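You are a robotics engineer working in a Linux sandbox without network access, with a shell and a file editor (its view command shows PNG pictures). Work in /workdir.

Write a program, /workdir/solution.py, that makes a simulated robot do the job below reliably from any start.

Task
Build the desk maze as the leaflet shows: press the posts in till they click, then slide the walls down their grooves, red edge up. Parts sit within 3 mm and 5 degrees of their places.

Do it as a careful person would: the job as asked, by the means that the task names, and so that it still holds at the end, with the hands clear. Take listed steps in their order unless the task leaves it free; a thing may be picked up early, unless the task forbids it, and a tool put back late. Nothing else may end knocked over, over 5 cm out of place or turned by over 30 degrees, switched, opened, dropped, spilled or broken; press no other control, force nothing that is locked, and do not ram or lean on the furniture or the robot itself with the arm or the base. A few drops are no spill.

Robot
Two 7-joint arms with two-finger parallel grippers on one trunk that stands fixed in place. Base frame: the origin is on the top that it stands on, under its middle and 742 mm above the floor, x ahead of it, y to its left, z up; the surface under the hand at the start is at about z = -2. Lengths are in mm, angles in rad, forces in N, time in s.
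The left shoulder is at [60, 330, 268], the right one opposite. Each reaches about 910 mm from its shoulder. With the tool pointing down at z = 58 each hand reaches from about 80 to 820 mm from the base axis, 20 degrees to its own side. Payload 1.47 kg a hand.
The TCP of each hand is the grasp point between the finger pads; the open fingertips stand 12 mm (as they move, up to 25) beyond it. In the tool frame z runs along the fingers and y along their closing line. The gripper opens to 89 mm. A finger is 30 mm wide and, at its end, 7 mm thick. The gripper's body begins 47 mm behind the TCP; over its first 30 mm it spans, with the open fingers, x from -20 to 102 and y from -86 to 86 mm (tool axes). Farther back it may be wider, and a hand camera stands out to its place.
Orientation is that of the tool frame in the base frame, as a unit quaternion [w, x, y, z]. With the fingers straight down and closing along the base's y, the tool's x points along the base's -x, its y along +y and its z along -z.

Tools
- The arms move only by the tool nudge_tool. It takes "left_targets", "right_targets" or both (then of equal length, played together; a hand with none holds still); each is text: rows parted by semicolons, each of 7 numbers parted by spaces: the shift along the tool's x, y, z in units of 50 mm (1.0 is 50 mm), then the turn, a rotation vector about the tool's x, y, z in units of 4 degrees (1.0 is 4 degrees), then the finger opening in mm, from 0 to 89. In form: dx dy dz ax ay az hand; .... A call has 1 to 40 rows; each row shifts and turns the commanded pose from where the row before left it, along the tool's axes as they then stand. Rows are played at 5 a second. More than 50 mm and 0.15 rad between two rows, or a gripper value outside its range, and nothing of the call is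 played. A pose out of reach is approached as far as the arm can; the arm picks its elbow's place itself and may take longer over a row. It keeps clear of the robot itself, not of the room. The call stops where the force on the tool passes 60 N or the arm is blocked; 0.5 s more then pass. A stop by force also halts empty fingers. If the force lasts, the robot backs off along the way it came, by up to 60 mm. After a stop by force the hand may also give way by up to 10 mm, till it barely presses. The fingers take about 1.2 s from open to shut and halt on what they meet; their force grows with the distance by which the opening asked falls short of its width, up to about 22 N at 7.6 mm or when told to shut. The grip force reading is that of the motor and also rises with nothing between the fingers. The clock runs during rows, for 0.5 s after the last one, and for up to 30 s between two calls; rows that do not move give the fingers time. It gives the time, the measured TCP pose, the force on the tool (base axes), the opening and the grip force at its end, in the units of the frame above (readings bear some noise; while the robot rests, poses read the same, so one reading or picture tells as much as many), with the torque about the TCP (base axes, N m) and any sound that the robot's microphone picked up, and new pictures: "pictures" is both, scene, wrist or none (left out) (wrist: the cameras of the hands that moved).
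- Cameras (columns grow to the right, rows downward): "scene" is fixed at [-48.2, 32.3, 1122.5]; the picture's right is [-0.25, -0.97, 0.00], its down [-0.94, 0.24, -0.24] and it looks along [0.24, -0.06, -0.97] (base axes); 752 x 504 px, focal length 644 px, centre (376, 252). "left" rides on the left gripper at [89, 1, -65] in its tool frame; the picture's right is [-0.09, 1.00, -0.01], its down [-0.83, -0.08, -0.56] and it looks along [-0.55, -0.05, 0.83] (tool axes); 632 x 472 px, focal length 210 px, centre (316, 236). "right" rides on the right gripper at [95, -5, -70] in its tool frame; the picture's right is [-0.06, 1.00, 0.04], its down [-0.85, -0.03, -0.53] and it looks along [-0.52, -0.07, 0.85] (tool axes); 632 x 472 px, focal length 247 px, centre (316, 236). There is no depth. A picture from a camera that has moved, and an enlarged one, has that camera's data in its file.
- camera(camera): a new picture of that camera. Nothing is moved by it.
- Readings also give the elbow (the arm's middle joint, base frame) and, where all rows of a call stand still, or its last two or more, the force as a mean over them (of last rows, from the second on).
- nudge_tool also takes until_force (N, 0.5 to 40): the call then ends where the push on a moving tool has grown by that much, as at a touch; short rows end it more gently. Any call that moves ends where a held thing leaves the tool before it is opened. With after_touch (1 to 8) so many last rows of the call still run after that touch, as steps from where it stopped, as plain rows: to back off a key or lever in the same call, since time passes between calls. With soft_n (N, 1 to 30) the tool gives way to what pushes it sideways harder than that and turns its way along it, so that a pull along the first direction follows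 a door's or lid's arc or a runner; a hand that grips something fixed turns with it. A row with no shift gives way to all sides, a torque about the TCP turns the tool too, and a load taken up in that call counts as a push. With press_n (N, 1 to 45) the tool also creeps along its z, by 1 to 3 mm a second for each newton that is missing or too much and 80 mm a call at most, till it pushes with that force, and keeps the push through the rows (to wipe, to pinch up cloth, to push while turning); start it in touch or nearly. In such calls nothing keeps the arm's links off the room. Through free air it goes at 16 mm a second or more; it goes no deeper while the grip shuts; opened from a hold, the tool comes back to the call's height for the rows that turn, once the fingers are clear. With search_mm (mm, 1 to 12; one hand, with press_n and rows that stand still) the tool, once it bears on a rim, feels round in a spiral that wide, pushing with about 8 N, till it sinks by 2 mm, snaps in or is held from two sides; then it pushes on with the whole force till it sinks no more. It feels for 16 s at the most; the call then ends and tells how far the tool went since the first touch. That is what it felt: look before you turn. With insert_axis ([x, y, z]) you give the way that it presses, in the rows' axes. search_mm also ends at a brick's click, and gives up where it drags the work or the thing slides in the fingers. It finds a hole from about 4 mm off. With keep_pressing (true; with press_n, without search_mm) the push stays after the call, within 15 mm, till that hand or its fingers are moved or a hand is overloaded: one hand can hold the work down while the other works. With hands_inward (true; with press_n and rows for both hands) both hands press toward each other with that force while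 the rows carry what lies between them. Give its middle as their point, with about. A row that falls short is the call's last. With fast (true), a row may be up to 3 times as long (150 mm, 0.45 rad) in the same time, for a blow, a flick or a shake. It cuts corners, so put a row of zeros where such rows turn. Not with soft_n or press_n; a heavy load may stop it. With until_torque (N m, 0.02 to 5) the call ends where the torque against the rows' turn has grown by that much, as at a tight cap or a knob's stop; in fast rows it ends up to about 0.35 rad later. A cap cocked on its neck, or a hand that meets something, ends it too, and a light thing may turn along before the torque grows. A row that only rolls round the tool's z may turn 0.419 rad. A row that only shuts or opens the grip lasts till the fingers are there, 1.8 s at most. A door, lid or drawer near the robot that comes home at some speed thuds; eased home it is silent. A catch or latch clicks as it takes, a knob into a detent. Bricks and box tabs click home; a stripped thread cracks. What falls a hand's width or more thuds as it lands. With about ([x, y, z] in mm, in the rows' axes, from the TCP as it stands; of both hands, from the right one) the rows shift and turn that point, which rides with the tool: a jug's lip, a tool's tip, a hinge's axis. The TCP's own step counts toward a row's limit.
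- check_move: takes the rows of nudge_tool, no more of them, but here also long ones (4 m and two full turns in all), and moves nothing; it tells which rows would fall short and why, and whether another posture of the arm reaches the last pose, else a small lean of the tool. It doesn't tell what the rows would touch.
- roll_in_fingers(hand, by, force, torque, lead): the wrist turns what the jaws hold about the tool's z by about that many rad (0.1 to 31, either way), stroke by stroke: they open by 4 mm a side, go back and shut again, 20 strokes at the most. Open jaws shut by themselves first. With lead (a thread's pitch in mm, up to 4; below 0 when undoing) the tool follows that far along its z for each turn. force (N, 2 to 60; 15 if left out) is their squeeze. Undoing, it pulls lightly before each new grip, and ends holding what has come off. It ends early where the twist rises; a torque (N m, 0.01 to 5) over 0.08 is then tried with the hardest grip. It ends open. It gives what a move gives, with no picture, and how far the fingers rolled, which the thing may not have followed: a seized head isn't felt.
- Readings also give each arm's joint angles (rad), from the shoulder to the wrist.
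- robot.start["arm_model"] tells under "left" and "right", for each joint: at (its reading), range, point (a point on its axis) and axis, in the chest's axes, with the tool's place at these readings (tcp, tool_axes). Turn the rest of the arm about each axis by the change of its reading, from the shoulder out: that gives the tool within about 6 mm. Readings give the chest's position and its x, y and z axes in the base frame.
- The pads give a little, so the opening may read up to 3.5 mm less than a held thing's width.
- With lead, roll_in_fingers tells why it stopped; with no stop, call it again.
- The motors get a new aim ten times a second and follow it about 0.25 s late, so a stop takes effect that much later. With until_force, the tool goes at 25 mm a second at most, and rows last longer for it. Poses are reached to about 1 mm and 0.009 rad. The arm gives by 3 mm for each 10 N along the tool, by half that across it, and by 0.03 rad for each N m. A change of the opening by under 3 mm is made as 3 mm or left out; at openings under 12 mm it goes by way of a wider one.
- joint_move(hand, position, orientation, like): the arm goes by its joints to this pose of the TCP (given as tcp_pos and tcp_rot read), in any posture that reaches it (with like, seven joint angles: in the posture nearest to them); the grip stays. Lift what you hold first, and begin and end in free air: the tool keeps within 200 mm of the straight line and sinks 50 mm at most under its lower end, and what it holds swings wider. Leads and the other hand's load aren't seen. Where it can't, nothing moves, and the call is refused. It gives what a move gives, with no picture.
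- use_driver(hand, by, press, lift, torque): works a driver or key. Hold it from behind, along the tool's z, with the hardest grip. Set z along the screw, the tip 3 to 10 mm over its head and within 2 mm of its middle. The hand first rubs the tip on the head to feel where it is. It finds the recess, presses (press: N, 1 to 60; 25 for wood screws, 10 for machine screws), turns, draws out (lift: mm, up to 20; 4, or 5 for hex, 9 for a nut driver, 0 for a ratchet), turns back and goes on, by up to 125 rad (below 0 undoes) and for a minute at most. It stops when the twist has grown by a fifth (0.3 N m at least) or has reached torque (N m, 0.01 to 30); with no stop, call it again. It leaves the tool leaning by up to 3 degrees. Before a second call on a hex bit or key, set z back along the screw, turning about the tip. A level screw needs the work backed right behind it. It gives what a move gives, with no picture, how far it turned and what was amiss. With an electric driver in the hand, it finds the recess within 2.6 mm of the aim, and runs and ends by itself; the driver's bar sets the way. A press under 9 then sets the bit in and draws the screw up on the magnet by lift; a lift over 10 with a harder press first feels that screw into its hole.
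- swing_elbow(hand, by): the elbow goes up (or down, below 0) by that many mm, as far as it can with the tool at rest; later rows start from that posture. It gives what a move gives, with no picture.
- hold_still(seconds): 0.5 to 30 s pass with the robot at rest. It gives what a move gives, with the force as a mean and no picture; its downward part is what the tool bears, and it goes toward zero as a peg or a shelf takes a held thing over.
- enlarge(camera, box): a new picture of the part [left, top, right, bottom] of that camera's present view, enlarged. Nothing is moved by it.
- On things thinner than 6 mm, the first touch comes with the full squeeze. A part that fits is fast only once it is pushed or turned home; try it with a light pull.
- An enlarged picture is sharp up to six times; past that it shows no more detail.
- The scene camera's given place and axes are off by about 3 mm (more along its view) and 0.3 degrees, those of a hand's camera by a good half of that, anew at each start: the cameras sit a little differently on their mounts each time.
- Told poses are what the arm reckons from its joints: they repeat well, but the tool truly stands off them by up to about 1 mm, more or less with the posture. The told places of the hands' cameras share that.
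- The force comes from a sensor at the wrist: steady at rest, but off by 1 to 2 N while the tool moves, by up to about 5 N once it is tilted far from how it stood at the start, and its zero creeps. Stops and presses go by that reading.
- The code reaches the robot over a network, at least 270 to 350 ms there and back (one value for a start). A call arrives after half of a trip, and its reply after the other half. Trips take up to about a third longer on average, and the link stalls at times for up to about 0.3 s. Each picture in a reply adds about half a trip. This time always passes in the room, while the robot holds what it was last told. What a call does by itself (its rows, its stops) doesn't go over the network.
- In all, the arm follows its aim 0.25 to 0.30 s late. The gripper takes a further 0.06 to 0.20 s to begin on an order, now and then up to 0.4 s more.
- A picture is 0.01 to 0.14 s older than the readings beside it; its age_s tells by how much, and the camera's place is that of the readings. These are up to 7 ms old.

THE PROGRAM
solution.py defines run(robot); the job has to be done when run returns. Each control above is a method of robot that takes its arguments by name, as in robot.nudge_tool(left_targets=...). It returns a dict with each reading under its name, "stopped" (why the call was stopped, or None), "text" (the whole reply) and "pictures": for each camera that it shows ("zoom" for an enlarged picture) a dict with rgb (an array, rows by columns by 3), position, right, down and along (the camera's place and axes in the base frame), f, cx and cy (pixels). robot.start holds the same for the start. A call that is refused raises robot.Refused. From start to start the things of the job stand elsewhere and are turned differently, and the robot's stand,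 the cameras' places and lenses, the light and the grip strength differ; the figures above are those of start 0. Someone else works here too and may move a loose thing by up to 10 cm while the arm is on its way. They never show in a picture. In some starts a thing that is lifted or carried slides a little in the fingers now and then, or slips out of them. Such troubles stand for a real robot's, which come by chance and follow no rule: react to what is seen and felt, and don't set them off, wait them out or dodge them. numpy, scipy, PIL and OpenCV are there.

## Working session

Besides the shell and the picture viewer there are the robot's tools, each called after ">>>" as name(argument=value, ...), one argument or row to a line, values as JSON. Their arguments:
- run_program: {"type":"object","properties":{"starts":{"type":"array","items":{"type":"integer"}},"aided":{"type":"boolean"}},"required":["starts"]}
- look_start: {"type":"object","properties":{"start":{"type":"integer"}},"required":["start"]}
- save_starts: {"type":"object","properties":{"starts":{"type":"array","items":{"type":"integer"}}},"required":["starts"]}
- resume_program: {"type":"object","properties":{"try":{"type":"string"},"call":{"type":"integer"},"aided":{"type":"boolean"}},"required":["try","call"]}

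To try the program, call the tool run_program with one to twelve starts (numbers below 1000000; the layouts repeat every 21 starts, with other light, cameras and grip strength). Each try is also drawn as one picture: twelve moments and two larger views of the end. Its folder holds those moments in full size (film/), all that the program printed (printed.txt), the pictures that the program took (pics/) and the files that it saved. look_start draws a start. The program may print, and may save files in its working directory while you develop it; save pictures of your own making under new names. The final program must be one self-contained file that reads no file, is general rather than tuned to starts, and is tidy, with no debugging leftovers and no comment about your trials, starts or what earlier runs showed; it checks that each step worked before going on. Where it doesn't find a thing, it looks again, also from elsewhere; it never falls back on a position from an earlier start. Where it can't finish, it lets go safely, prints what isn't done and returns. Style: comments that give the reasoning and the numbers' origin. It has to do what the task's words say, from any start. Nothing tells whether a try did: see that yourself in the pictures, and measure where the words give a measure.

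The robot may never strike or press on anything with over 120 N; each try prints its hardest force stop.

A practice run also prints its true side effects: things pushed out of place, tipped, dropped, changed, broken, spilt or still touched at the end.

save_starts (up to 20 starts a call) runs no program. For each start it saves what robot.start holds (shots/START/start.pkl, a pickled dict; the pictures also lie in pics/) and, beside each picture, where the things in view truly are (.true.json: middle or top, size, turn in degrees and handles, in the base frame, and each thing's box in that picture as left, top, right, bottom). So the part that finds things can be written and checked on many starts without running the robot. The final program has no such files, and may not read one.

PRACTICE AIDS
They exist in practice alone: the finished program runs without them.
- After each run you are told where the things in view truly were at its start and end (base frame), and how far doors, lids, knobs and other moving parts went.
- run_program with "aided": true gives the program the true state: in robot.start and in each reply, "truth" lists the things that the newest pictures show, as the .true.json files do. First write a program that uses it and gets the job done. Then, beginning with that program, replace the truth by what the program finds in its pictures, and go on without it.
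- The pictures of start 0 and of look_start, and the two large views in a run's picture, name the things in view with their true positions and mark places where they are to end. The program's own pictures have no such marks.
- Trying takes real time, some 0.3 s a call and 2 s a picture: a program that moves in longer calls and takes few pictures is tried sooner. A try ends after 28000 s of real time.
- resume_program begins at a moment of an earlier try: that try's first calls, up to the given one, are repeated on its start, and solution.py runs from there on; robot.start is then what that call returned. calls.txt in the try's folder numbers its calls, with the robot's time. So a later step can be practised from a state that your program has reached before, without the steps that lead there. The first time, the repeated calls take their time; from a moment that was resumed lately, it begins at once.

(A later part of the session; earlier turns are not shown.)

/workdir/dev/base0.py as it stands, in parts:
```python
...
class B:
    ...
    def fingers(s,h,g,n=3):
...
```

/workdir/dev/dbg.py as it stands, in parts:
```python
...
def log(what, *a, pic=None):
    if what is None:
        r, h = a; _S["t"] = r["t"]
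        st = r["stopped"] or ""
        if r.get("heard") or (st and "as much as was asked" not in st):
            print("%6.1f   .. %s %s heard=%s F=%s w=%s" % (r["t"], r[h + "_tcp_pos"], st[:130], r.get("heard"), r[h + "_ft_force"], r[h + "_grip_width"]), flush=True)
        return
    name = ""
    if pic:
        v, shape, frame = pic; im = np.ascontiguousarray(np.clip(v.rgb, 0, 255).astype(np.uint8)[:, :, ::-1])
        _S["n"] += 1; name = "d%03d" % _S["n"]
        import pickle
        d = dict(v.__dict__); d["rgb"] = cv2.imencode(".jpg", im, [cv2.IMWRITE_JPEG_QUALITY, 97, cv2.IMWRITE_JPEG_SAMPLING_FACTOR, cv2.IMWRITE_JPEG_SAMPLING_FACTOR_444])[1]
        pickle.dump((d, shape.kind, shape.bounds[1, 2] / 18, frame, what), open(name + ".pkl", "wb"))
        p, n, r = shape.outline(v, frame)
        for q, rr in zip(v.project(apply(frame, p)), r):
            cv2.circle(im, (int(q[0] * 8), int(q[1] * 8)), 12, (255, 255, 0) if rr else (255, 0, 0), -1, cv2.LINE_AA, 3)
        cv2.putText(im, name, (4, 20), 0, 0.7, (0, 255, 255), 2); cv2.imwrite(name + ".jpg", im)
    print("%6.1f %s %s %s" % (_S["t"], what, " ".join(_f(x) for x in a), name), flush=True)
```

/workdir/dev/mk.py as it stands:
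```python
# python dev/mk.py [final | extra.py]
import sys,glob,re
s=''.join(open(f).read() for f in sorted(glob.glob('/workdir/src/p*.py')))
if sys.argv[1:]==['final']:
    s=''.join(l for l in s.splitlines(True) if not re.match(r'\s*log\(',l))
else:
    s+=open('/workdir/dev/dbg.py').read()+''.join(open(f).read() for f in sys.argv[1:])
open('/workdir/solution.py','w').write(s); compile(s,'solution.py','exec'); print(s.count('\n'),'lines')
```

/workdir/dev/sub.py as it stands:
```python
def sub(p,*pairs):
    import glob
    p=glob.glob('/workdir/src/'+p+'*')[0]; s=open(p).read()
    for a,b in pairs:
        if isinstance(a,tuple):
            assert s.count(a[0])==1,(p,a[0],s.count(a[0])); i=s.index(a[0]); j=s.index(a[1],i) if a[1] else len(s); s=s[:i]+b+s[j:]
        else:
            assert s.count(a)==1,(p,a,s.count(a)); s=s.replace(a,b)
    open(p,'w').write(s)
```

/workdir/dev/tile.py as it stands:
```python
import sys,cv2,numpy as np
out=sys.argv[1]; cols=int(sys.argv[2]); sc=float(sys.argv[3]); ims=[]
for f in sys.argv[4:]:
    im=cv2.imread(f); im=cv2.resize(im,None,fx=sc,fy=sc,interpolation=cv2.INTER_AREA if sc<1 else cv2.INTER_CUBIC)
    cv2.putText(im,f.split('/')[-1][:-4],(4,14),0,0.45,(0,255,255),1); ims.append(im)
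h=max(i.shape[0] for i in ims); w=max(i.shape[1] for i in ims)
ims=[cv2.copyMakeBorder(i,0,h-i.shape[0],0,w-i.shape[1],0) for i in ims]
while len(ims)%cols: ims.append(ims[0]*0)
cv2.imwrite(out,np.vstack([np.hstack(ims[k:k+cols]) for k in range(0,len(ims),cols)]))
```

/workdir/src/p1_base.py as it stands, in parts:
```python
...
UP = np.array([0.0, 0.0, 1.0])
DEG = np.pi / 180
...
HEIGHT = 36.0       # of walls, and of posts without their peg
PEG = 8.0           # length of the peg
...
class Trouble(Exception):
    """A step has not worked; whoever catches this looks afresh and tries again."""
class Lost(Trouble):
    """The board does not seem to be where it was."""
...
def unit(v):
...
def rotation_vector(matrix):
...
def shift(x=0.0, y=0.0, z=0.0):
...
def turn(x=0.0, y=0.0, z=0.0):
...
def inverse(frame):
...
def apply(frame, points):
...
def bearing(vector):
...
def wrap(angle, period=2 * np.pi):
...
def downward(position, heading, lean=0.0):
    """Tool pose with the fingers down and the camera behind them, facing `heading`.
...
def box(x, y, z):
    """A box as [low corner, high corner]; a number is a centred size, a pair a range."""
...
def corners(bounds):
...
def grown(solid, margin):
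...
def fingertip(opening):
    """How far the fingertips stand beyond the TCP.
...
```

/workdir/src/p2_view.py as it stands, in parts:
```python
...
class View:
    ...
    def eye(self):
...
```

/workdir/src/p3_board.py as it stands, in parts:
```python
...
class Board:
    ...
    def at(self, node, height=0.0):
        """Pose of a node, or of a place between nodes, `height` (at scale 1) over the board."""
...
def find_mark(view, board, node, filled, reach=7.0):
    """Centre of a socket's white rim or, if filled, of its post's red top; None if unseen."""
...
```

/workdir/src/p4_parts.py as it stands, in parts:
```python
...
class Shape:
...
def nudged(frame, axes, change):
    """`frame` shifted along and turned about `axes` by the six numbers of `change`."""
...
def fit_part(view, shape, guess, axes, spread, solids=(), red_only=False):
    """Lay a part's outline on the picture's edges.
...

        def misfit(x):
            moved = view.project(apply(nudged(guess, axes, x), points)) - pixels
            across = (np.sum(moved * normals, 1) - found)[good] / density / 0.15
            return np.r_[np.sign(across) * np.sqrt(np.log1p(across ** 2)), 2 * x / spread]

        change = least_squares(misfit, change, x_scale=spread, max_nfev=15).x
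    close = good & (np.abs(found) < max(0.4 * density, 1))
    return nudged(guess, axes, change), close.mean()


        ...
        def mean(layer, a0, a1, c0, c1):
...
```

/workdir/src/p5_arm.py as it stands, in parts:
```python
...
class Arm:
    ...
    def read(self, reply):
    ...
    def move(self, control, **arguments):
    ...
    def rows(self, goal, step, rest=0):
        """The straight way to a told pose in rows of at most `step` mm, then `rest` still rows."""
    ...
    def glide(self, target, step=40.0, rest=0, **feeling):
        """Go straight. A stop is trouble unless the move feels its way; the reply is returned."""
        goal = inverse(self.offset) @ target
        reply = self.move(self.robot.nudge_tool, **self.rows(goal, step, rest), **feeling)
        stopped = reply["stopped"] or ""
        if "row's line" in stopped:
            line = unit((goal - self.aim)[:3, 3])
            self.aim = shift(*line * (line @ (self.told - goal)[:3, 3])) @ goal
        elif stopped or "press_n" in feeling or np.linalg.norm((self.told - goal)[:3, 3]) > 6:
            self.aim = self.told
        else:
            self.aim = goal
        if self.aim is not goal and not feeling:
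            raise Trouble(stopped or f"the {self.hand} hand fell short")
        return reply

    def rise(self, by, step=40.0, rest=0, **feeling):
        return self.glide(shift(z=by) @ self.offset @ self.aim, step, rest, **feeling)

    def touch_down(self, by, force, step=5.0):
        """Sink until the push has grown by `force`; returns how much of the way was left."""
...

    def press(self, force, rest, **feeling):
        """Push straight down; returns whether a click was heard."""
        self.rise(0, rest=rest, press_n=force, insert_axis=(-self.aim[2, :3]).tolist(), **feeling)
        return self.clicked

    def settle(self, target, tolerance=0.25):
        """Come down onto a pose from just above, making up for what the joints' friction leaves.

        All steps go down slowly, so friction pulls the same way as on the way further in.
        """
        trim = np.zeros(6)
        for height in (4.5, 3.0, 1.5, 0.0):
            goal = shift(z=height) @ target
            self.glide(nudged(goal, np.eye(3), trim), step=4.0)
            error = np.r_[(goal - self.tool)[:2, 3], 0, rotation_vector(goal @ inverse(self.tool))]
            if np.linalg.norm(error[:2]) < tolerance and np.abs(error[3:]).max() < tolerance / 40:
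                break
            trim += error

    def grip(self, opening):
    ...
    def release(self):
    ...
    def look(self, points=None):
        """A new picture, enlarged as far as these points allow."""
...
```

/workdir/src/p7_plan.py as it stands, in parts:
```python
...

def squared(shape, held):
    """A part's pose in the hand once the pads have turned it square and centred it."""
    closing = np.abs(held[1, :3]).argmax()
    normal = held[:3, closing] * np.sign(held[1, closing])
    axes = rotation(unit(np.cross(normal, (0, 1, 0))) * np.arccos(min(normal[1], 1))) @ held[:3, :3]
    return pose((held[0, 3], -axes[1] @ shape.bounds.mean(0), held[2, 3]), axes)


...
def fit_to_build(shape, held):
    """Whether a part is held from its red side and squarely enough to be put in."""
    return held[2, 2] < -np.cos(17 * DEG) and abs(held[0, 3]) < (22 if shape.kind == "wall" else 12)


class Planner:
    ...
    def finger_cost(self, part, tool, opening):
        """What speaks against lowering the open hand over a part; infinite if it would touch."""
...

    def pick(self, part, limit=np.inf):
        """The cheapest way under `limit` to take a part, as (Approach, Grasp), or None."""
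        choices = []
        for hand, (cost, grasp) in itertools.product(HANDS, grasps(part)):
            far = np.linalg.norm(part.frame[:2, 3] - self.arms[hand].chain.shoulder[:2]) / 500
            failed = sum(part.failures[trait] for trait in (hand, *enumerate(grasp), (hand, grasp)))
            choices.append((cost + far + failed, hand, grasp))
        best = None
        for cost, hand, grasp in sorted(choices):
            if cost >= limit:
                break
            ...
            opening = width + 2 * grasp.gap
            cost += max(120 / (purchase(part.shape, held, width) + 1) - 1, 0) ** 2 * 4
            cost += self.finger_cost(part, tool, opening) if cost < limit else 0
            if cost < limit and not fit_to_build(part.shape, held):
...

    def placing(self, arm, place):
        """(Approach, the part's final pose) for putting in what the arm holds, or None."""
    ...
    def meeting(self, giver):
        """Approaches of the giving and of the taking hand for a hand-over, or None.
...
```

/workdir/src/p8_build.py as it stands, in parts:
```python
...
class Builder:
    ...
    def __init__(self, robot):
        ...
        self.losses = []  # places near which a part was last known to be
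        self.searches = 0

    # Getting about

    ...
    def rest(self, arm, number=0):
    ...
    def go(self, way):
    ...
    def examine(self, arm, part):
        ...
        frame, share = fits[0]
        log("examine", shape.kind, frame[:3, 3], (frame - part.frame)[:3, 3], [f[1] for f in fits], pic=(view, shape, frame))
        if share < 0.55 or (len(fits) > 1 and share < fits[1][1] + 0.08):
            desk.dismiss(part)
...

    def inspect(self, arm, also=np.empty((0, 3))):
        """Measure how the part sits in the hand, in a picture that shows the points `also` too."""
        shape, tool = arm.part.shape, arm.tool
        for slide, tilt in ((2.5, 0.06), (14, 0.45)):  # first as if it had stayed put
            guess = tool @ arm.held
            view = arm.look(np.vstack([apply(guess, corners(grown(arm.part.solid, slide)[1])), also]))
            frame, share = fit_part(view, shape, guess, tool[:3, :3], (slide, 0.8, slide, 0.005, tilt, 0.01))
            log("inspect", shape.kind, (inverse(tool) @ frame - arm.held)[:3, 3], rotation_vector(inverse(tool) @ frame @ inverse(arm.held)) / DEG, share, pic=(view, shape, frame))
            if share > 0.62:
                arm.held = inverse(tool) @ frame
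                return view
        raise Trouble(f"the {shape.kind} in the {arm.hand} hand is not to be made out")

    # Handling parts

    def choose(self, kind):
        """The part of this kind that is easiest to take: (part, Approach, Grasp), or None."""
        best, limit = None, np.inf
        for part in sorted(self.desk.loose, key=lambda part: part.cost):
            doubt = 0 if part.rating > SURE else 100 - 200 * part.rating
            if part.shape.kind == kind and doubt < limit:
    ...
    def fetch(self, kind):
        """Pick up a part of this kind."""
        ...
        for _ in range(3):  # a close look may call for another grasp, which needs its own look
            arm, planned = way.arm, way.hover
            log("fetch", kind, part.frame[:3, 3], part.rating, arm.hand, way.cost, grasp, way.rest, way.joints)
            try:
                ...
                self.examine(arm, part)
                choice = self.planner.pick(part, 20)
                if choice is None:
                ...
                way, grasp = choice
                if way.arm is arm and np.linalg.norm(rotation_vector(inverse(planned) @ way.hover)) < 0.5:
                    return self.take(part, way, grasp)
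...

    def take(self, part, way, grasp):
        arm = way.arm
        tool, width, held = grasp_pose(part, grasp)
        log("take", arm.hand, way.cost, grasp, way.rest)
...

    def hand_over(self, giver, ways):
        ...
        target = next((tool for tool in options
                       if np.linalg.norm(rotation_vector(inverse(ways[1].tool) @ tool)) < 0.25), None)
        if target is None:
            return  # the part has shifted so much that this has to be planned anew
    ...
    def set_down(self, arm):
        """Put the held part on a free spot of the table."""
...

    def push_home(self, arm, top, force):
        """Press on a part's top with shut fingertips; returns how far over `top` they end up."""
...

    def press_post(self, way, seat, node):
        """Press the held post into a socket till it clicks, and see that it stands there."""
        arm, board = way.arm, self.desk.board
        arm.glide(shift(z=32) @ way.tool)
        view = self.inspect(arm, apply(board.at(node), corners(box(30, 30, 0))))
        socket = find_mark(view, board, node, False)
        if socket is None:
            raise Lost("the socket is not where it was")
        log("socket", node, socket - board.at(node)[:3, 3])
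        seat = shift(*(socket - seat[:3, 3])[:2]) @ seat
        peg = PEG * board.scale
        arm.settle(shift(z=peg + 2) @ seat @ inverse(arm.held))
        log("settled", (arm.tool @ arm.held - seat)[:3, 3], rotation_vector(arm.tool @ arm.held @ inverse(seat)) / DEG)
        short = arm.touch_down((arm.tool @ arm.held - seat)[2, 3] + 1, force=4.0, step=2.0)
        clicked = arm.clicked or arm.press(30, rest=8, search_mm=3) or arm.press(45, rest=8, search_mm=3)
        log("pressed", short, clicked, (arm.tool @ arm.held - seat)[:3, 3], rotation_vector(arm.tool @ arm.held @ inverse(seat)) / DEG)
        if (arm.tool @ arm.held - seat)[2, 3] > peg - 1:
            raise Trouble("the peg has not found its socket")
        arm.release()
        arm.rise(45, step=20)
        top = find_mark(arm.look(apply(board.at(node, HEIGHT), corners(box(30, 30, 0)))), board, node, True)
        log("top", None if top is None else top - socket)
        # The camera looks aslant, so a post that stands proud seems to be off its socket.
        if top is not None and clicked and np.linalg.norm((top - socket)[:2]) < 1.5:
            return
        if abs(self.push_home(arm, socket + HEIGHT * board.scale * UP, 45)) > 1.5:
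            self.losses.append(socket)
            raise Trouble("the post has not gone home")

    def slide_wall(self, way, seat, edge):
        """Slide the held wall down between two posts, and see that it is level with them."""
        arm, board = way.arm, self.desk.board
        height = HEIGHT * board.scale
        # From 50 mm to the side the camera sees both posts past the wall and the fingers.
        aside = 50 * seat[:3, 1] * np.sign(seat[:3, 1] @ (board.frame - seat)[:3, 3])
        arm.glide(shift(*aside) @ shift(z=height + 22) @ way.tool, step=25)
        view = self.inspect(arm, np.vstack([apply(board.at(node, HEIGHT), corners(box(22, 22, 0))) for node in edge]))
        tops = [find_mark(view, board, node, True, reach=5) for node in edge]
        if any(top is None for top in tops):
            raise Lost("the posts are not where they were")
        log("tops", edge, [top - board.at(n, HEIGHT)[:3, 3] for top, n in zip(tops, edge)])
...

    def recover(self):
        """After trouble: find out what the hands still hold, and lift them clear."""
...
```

>>> run_program(
  starts=[42],
)

```text
start 42: the program ran to its end; ended at 618 s after 294 calls; force stops 1, the hardest at 60 N; side effects: none; picture: runs/011_start42/film.png
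truly, at the start (base frame, mm): short wall middle [401.0, 175.0, 16.0], turned -1.0 degrees; short wall middle [120.0, -32.0, 16.0], turned 46.0 degrees; short wall middle [533.0, 434.0, 16.0], turned 20.0 degrees; short wall middle [211.0, -300.0, 16.0], turned -18.0 degrees; short wall middle [422.0, 217.0, 16.0], turned 5.0 degrees; short wall middle [74.0, -150.0, 16.0], turned -98.0 degrees; short wall middle [550.0, 283.0, 16.0], turned -73.0 degrees; short wall middle [429.0, -271.0, 16.0], turned -122.0 degrees; short wall middle [409.0, 438.0, 16.0], turned 78.0 degrees; short wall middle [374.0, -456.0, 16.0], turned 165.0 degrees; short wall middle [402.0, 297.0, 16.0], turned 14.0 degrees; short wall middle [467.0, -287.0, 16.0], turned 76.0 degrees; grooved post middle [178.0, 147.0, 4.0], turned 173.0 degrees; grooved post middle [277.0, 262.0, 4.0], turned 139.0 degrees; grooved post middle [193.0, 271.0, 4.0], turned 45.0 degrees; grooved post middle [171.0, 324.0, 4.0], turned -22.0 degrees
truly, at the end (base frame, mm): short wall middle [401.0, 175.0, 16.0], turned -1.0 degrees; short wall middle [120.0, -32.0, 16.0], turned 46.0 degrees; short wall middle [533.0, 434.0, 16.0], turned 20.0 degrees; short wall middle [211.0, -300.0, 16.0], turned -18.0 degrees; short wall middle [422.0, 217.0, 16.0], turned 5.0 degrees; short wall middle [74.0, -150.0, 16.0], turned -98.0 degrees; short wall middle [550.0, 283.0, 16.0], turned -73.0 degrees; short wall middle [429.0, -271.0, 16.0], turned -122.0 degrees; short wall middle [409.0, 438.0, 16.0], turned 78.0 degrees; short wall middle [374.0, -456.0, 16.0], turned 165.0 degrees; short wall middle [402.0, 297.0, 16.0], turned 14.0 degrees; short wall middle [467.0, -287.0, 16.0], turned 76.0 degrees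; grooved post middle [178.0, 147.0, 4.0], turned 173.0 degrees; grooved post middle [247.0, 24.0, 28.0], turned 180.0 degrees; grooved post middle [193.0, 271.0, 4.0], turned 45.0 degrees; grooved post middle [171.0, 324.0, 4.0], turned -22.0 degrees
 (0.83,0.57) d017
 444.4 fetch post [358.6 -260.3 3.13] 2.00 right 5.68 (True,0,0.00,-11,6.00) 0 [0.21 -0.48 0.00 2.77 -0.00 0.85 2.35] 
 449.1 examine post [358.5 -260.4 3.54] [-0.05 -0.07 0.41] (0.81,0.47) d018
 449.1 take right 5.64 (True,0,0.00,-11,6.00) 0 
 459.0 gripped 0.65 44.50 44.24 [-0.18 0.08 -0.01] 
 461.1 set down [551.7 -362.9 21.7] 
 473.1 fetch post [375.1 -246.0 3.17] 0.75 right 0.65 (False,0,0.00,-15,6.00) 0 [0.24 -0.31 0.00 2.63 -0.00 0.81 0.42] 
 475.9 examine post [376.4 -244.0 3.21] [1.28 2.01 0.04] (0.80,0.48) d019
 475.9 fetch post [376.4 -244.0 3.21] 2.00 right 0.74 (False,0,0.00,-15,6.00) 0 [0.28 -0.40 0.00 2.72 -0.00 0.83 -2.74] 
 482.1 examine post [375.8 -244.0 3.87] [-0.55 -0.01 0.66] (0.89,0.43) d020
 482.1 take right 0.71 (False,0,0.00,-15,6.00) 0 
 492.4 gripped -0.01 12.20 12.07 [-0.20 -0.23 0.13] 
 500.7 inspect post [-2.51 -0.69 3.22] [0.02 -2.75 -0.06] 0.61 d021
 500.7 inspect post [-6.55 -0.63 7.10] [0.03 -10.8 -0.33] 0.73 d022
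 513.5 taken 12.20 [0.26 -0.16 0.24] [0.10 -0.09 -0.13] 
Trying again: the left hand fell short
Trying again: the left hand fell short
Trying again: the left hand fell short
Trying again: the left hand fell short
 534.8 set down [357.7 -242.2 51.2] 
 546.8 fetch post [357.9 -242.2 23.3] 2.00 right 0.62 (False,0,0.00,0,6.00) 0 [0.29 -0.42 0.00 2.73 -0.00 0.83 1.86] 
 555.3 examine post [357.9 -242.2 23.3] [0.00 0.00 0.00] (0.00) d023
Trying again: there is no post where one was seen
 555.3 fetch post [540.1 -358.8 3.17] 2.00 right 0.96 (False,0,0.00,-15,6.00) 0 [-0.09 0.15 0.00 2.13 -0.00 0.86 1.48] 
 559.4 examine post [540.5 -359.1 3.77] [0.37 -2.14 0.60] (0.91,0.35) d024
 559.4 take right 0.96 (False,0,0.00,-15,6.00) 0 
 568.9 gripped 0.29 12.20 12.07 [-0.09 -0.51 1.03] 
 573.8 inspect post [-1.67 -0.42 3.10] [0.03 -3.05 -0.00] 0.57 d025
 573.8 inspect post [-12.3 -0.18 4.35] [0.09 16.7 -0.23] 0.72 d026
 576.8 inspect post [0.30 0.11 0.51] [-0.01 -1.96 0.10] 0.75 d027
 587.6 taken 12.20 [-0.03 -0.13 0.06] [-0.10 0.05 0.08] 
Trying again: the left hand fell short
Trying again: the left hand fell short
Not finished: the post at (1, 0) would not go in.
Posts missing: [(1, 0), (2, 0), (0, 1), (1, 1), (2, 1), (3, 1), (1, 2), (2, 2)]
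Walls missing: [((1, 0), (1, 1)), ((2, 1), (2, 2)), ((0, 2), (1, 2)), ((1, 2), (2, 2)), ((2, 2), (3, 2)), ((0, 0), (0, 1)), ((3, 0), (3, 1)), ((0, 1), (0, 2)), ((3, 1), (3, 2)), ((0, 0), (1, 0)), ((1, 0), (2, 0)), ((2, 0), (3, 0))]
 604.1 set down [358.0 -242.2 51.3]
```

```bash
cd /workdir/runs/011_start42; head -52 printed.txt | cut -c1-230; python ../../dev/tile.py ../../view/a.png 4 0.6 d001.jpg d002.jpg d003.jpg d004.jpg d021.jpg d022.jpg d025.jpg d026.jpg
```

```text
  85.9 board [343.9 -22.4 13.2 -1.55 1.01] (12.43,14.03) (([0.11 -1.01 0.80],[-1.47 0.88 3.92]),([-0.11 1.01 -0.80],[1.46 0.75 -1.16])) 
  99.0 plan (((1,0),(1,1)),((2,1),(2,2))) 
  99.0 fetch post [277.4 261.5 3.17] 0.73 left 0.57 (False,0,0.00,-19,6.00) 0 [0.34 -0.72 0.00 2.92 -0.00 0.94 -0.36] 
 108.7 examine post [278.6 259.2 3.86] [3.14 -4.19 0.69] (0.90,0.55) d001
 108.7 fetch post [278.6 259.2 3.86] 2.00 right 1.38 (False,0,0.00,-15,6.00) 0 [1.24 0.64 0.00 1.40 -0.00 1.10 -1.22] 
 117.3 examine post [279.4 260.7 4.20] [0.75 1.57 0.34] (0.82,0.43) d002
 117.3 take right 1.39 (False,0,0.00,-15,6.00) 0 
 127.6 gripped -0.20 12.20 12.07 [-0.21 0.24 -0.16] 
 134.5 inspect post [-2.34 -0.81 5.55] [-0.08 -3.51 -0.16] 0.61 d003
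 134.5 inspect post [-13.0 -0.84 7.00] [0.05 16.4 -0.29] 0.71 d004
 137.4 inspect post [1.32 0.29 0.48] [0.07 -2.52 0.19] 0.74 d005
 151.0 taken 12.20 [-0.07 0.16 0.02] [0.05 -0.02 -0.11] 
 161.0 inspect post [1.58 0.48 -0.79] [-0.07 1.26 -0.23] 0.26 d006
 161.0 inspect post [4.00 0.65 12.5] [-0.42 -14.3 0.28] 0.92 d007
 161.0 socket (1,0) [-0.01 0.12 0.00] 
 167.4 settled [0.01 0.21 10.00] [-0.06 0.06 -0.25] 
 204.0 pressed 3.53 False [0.06 -0.86 0.75] [-0.17 0.28 -1.05] 
 207.6 top [0.24 -0.58 35.9] 
 217.3   .. [246.1, 25.5, 73.2]  heard=snap F=[-10.3, 16.1, 44.3] w=0.0
Trying again: the left hand fell short
Trying again: the left hand fell short
 220.3 fetch post [489.6 -421.0 3.17] 0.74 right 0.88 (False,0,0.00,-15,6.00) 0 [-0.24 0.04 0.00 2.27 -0.00 0.83 1.16] 
 233.7 examine post [488.9 -417.5 3.74] [1.19 -0.31 0.57] (0.90,0.42) d008
 233.7 take right 0.88 (False,0,0.00,-15,6.00) 0 
 243.3 gripped 0.42 12.20 12.07 [0.45 0.23 0.66] 
 248.2 inspect post [-2.87 -1.00 3.56] [0.01 -2.74 -0.06] 0.60 d009
 248.2 inspect post [-5.91 -0.98 6.30] [0.08 -10.3 -0.42] 0.70 d010
 260.9 taken 12.20 [0.07 -0.09 0.54] [-0.04 -0.03 0.03] 
Trying again: the left hand fell short
Trying again: the left hand fell short
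 277.6   .. [247.1, 23.2, 100.6] stopped in row 2 (left hand): the force on the tool passed its limit at 60 N (the readings are from after the stop); the commanded heard=None F=[-0.6, 1.6, 1.7] w=12.2
Trying again: stopped in row 2 (left hand): the force on the tool passed its limit at 60 N (the readings are from after the stop); the commanded pose is now the measured one
 280.8 set down [357.8 -242.2 50.9] 
 290.9 fetch post [357.9 -242.2 23.3] 2.00 right 0.62 (False,0,0.00,0,6.00) 0 [0.29 -0.42 0.00 2.73 -0.00 0.83 1.86] 
 299.6 examine post [357.9 -242.2 23.3] [0.00 0.00 0.00] (0.00) d011
Trying again: there is no post where one was seen
 299.6 fetch post [550.7 -302.6 3.17] 0.75 right 1.04 (False,0,0.00,-15,6.00) 0 [0.03 0.19 0.00 2.08 -0.00 0.87 1.25] 
 314.0 examine post [551.0 -304.3 3.39] [2.15 -7.49 0.22] (0.81,0.51) d012
 314.0 take right 1.87 (False,1,0.00,-15,6.00) 0 
 324.1 gripped 0.24 12.50 12.07 [-0.04 -0.03 -0.22] 
 335.6 inspect post [-0.10 -0.25 0.33] [-0.05 0.67 0.18] 0.85 d013
 343.9 taken 12.20 [0.30 0.20 0.02] [0.14 0.05 0.02] 
Trying again: the left hand fell short
Trying again: the left hand fell short
Trying again: the left hand fell short
Trying again: the left hand fell short
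 367.8 set down [358.2 -242.2 51.4] 
 378.7 fetch post [357.9 -242.2 23.3] 2.00 right 0.62 (False,0,0.00,0,6.00) 0 [0.29 -0.42 0.00 2.73 -0.00 0.83 1.86] 
 385.2 examine post [354.4 -236.5 23.7] [-3.54 5.71 0.38] (0.80) d014
 385.2 take right 0.62 (False,0,0.00,0,6.00) 0 
 393.8 gripped 0.30 12.50 12.07 [-0.02 0.18 -0.36] 
 400.5 inspect post [4.67 0.02 -7.60] [-0.05 0.40 -0.22] 0.82 d015
```

View /workdir/view/a.png

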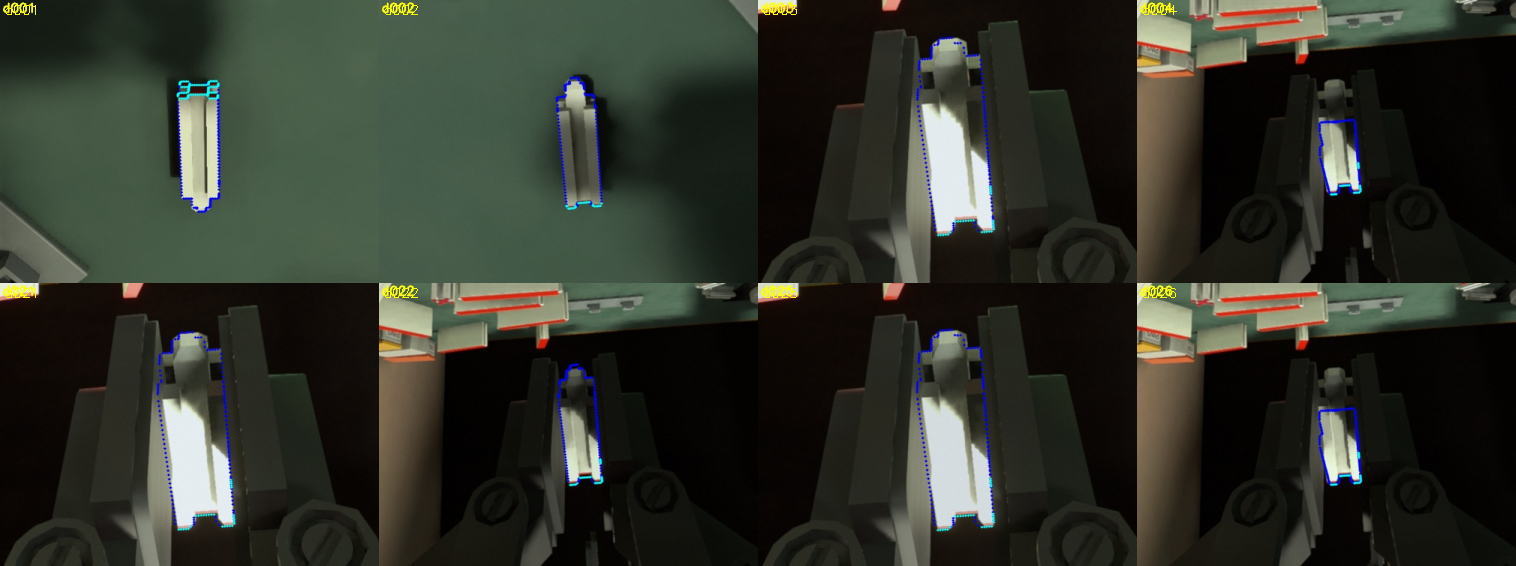

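```bash
cd /workdir/dev; python - <<'EOF'
from sub import sub
sub('p4',('''            return np.r_[np.sign(across) * np.sqrt(np.log1p(across ** 2)), 2 * x / spread]
''','''            # Points on one edge err alike, so all of them count as some 15 sightings.
            return np.r_[np.sign(across) * np.sqrt(np.log1p(across ** 2) * 15 / len(points)), 2 * x / spread]
'''),('''    return nudged(guess, axes, change), close.mean()
''','''    # The long sides fit wherever the part has slid along them, so the ends get an equal say.
    sides = np.abs(normals @ np.linalg.eigh(normals.T @ normals)[1][:, 1]) > 0.7
    return nudged(guess, axes, change), np.sqrt(np.prod([close[group].mean() if group.any() else 0.0
                                                        for group in (sides, ~sides)]))
'''))
sub('p5',(('''        stopped = reply["stopped"] or ""''','''    def rise('''),'''        stopped = reply["stopped"] or ""
        if "row's line" in stopped:
            line = unit((goal - self.aim)[:3, 3])
            self.aim = shift(*line * (line @ (self.told - goal)[:3, 3])) @ goal
        else:
            self.aim = self.told if stopped else goal
        if stopped and ("row's line" not in stopped or not feeling):
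            raise Trouble(stopped)
        if not feeling and np.linalg.norm((self.told - goal)[:3, 3]) > 6:
            raise Trouble(f"the {self.hand} hand fell short")

'''),("A stop is trouble unless the move feels its way; the reply is returned.","A stop is trouble, except at a touch that the move feels for."),
("        return self.glide(shift(z=by)","        self.glide(shift(z=by)"),
(('    def press(','    def settle'),'''    def feel_for_hole(self, radius):
        """Rub round in a spiral under a light push until the held part sinks in."""
        reply = self.move(self.robot.nudge_tool, **self.rows(self.aim, 1.0, 4), press_n=9, search_mm=radius,
                          insert_axis=(-self.aim[2, :3]).tolist())
        # Where the push lasts, the arm has given way by 0.3 mm for each newton.
        push = 0 if reply["stopped"] else reply[self.hand + "_ft_force"][2]
        self.aim = shift(z=-0.3 * push) @ self.told

'''))
sub('p7',('''    def pick(self, part, limit=np.inf):
        """The cheapest way under `limit` to take a part, as (Approach, Grasp), or None."""
''','''    def pick(self, part, limit, hovering=None):
        """The cheapest way under `limit` to take a part, as (Approach, Grasp), or None.

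        An arm that is `hovering` over the part already is favoured, turned as it is.
        """
'''),('''            cost += self.finger_cost(''','''            cost += 1.2 * (hovering is not None and not (hovering.hand == hand and alike(hovering.tool, tool)))
            cost += self.finger_cost('''),
('''def squared(''','''def alike(a, b, within=0.5):
    """Whether two poses are turned about the same."""
    return np.linalg.norm(rotation_vector(inverse(a) @ b)) < within


def squared('''),
('''    return held[2, 2] < -np.cos(17 * DEG) and abs(held[0, 3]) < (22 if shape.kind == "wall" else 12)
''','''    lean, offset = (17 * DEG, 23) if shape.kind == "wall" else (35 * DEG, 25)
    return held[2, 2] < -np.cos(lean) and abs(held[0, 3]) < offset
'''))
sub('p8',(('''        shape, tool = arm.part.shape, arm.tool
''','''    # Handling parts'''),'''        shape, tool = arm.part.shape, arm.tool
        guess, fits = tool @ arm.held, []
        # One camera tells distance poorly, so a slide is believed only if it fits clearly better.
        for doubt, slide, tilt in ((0.0, 1.4, 0.02), (0.1, 6.0, 0.12), (0.2, 16.0, 0.5)):
            if slide != 6.0:
                view = arm.look(np.vstack([apply(guess, corners(grown(arm.part.solid, max(slide, 5))[1])), also]))
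            frame, share = fit_part(view, shape, guess, tool[:3, :3], (slide, 1.4, slide, 0.005, tilt, 0.01))
            log("inspect", shape.kind, slide, (inverse(tool) @ frame - arm.held)[:3, 3], rotation_vector(inverse(tool) @ frame @ inverse(arm.held)) / DEG, share, pic=(view, shape, frame, guess, tool))
            fits.append((share - doubt, frame))
            if max(fit[0] for fit in fits) > 0.75 - doubt:
                break
        share, frame = max(fits, key=lambda fit: fit[0])
        if share < 0.35:
            raise Trouble(f"the {shape.kind} in the {arm.hand} hand is not to be made out")
        arm.held = inverse(tool) @ frame
        return view

'''),("pic=(view, shape, frame))\n        if share < 0.55","pic=(view, shape, frame, part.frame))\n        if share < 0.5"),
("            arm, planned = way.arm, way.hover\n","            arm = way.arm\n"),
("self.planner.pick(part, 20)","self.planner.pick(part, 20, hovering=arm)"),
("np.linalg.norm(rotation_vector(inverse(planned) @ way.hover)) < 0.5","alike(arm.tool, way.hover)"),
('''options
                       if np.linalg.norm(rotation_vector(inverse(ways[1].tool) @ tool)) < 0.25), None)''','''options if alike(ways[1].tool, tool, 0.25)), None)'''),
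("        self.searches = 0\n","        self.searches = 0\n        self.unchecked = None  # (arm, pose) of a part that has been let go of at its place\n"),
(('    def push_home','    def recover'),'''    def press_post(self, way, seat, node):
        """Press the held post into a socket till it clicks."""
        arm, board = way.arm, self.desk.board
        peg = PEG * board.scale
        arm.glide(shift(z=HEIGHT * board.scale + peg + 12) @ way.tool, step=15)
        view = self.inspect(arm, apply(board.at(node), corners(box(30, 30, 0))))
        socket = find_mark(view, board, node, False)
        if socket is None:
            raise Lost("the socket is not where it was")
        log("socket", node, socket - board.at(node)[:3, 3])
        seat = shift(*(socket - seat[:3, 3])[:2]) @ seat
        arm.glide(shift(z=peg + 12) @ seat @ inverse(arm.held), step=15)
        arm.settle(shift(z=peg + 2) @ seat @ inverse(arm.held))
        log("settled", (arm.tool @ arm.held - seat)[:3, 3], rotation_vector(arm.tool @ arm.held @ inverse(seat)) / DEG)
        arm.touch_down(arm.over(seat) + 2, force=4.0, step=2.0)
        log("touched", (arm.tool @ arm.held - seat)[:3, 3])
        if not arm.clicked and arm.over(seat) > peg - 2.5:  # the peg stands on the rim
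            arm.feel_for_hole(3)
        if not arm.clicked and arm.over(seat) > peg - 1:
            raise Trouble("the peg has not found its socket")
        for force in (15.0, 28.0, 40.0):  # no harder than it takes
            if not arm.clicked:
                arm.touch_down(max(arm.over(seat), 0) + 0.3 * force + 3, force, step=2.0)
                log("pressed", force, arm.clicked, (arm.tool @ arm.held - seat)[:3, 3], rotation_vector(arm.tool @ arm.held @ inverse(seat)) / DEG)
        self.unchecked = arm, seat, arm.clicked
        arm.release()

    def slide_wall(self, way, seat, edge):
        """Slide the held wall down between two posts."""
        arm, board = way.arm, self.desk.board
        height = HEIGHT * board.scale
        # From 50 mm to the side the camera sees both posts past the wall and the fingers.
        aside = 50 * seat[:3, 1] * np.sign(seat[:3, 1] @ (board.frame - seat)[:3, 3])
        arm.glide(shift(*aside) @ shift(z=height + 25) @ way.tool, step=20)
        view = self.inspect(arm, np.vstack([apply(board.at(node, HEIGHT), corners(box(22, 22, 0))) for node in edge]))
        tops = [find_mark(view, board, node, True, reach=5) for node in edge]
        if any(top is None for top in tops):
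            raise Lost("the posts are not where they were")
        log("tops", edge, [top - board.at(n, HEIGHT)[:3, 3] for top, n in zip(tops, edge)])
        twist = wrap(bearing(tops[1] - tops[0]) - bearing(seat[:, 0]), np.pi)
        seat = shift(*(np.mean(tops, 0) - seat[:3, 3])[:2]) @ seat @ turn(z=twist)
        arm.glide(shift(z=height + 10) @ seat @ inverse(arm.held), step=15)
        arm.settle(shift(z=height + 2) @ seat @ inverse(arm.held))
        log("settled", (arm.tool @ arm.held - seat)[:3, 3], rotation_vector(arm.tool @ arm.held @ inverse(seat)) / DEG)
        arm.touch_down(arm.over(seat) + 2, force=4.0, step=3.0)
        log("lowered", (arm.tool @ arm.held - seat)[:3, 3])
        if arm.over(seat) > height - 5:  # it stands on the posts
            arm.feel_for_hole(2.5)
            log("searched", (arm.tool @ arm.held - seat)[:3, 3])
        if 1.5 < arm.over(seat) < height - 2:
            arm.touch_down(arm.over(seat) + 4, force=12.0, step=3.0)
            log("lowered", arm.over(seat))
        if arm.over(seat) > height / 2:
            raise Trouble("the wall has not found its grooves")
        self.unchecked = arm, seat, True
        arm.release()

    def sits_right(self, arm, kind, seat):
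        """Whether the hand's camera shows a part's red top at its place.

        The camera looks aslant, so a part that stands proud seems to be off to the side.
        """
        shape = self.desk.shapes[kind]
        view = arm.look(apply(seat, corners(grown((seat, shape.bounds), 8)[1])))
        frame, share = fit_part(view, shape, seat, np.eye(3), (3, 3, 0.1, 0.002, 0.002, 0.06), red_only=True)
        off = np.linalg.norm(apply(frame, corners(shape.bounds)) - apply(seat, corners(shape.bounds)), axis=1).max()
        log("sits", kind, (frame - seat)[:3, 3], bearing((inverse(seat) @ frame)[:, 0]) / DEG, off, share, pic=(view, shape, frame, seat))
        return share > 0.55 and off < 1.6

    def push_home(self, arm, kind, seat):
        """Press on a part's top with shut fingertips; returns whether they feel it at its height."""
        arm.grip(0)
        top = seat[:3, 3] + UP * self.desk.shapes[kind].bounds[1, 2]
        tool = downward(top, bearing(-arm.tool[:, 0])) @ shift(z=-fingertip(0))
        arm.glide(shift(z=25) @ tool, step=15)
        height = arm.touch_down(30, force=3.0, step=2.0) - 5
        if height > -2:
            arm.touch_down(height + 16, force=40.0 if kind == "post" else 20.0, step=2.0)
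            arm.rise(tool[2, 3] + max(height, 0) + 5 - (arm.offset @ arm.aim)[2, 3], step=10)
            height = arm.touch_down(arm.tool[2, 3] - tool[2, 3] + 5, force=3.0, step=2.0) - 5
        log("pushed", height)
        arm.rise(40)
        return abs(height) < 1.5

    def check(self, kind, place):
        """See that the part just let go of is home; press it home if it is not."""
        arm, seat, went_home = self.unchecked
        arm.rise(self.desk.board.z + HEIGHT + 65 - arm.tool[2, 3], step=15)
        home = went_home and self.sits_right(arm, kind, seat) or self.push_home(arm, kind, seat)
        self.unchecked = None
        if not home:
            self.losses.append(seat[:3, 3])
            raise Trouble(f"the {kind} has not gone home")
        self.desk.built[kind].append(place)

    def advance(self, kind, place):
        """Take the next step toward having a part at this place."""
        arm = next((arm for arm in self.arms.values() if arm.part), None)
        if self.unchecked:
            self.check(kind, place)
        elif arm is None:
            self.fetch(kind)
        elif arm.part.setbacks > 3:  # a new grip is worth a try
            self.set_down(arm)
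        elif placing := self.planner.placing(arm, place):
            self.go(placing[0])
            (self.press_post if kind == "post" else self.slide_wall)(*placing, place)
        elif meeting := self.planner.meeting(arm):
            self.rest(meeting[1].arm)
            self.hand_over(arm, meeting)
        else:
            self.set_down(arm)

'''),("# (arm, pose) of a part that has been let go of at its place","# (arm, pose, felt or heard to go home) of a part just let go of"))
EOF
python - <<'EOF'
p='/workdir/dev/dbg.py'; s=open(p).read()
s=s.replace("v, shape, frame = pic;","v, shape, frame = pic[:3];").replace("frame, what), open","frame, what, *pic[3:]), open")
s=s.replace('''        return
''','''        for l in r["text"].split("\\n"):
            if l.strip() and not l.startswith(("left_", "right_", "t:", "chest", "left joints allow", "right joints allow", "stopped in", "heard")): print("         >>", l[:200])
        return
''')
open(p,'w').write(s)
EOF
python mk.py
```

```text
1747 lines
```

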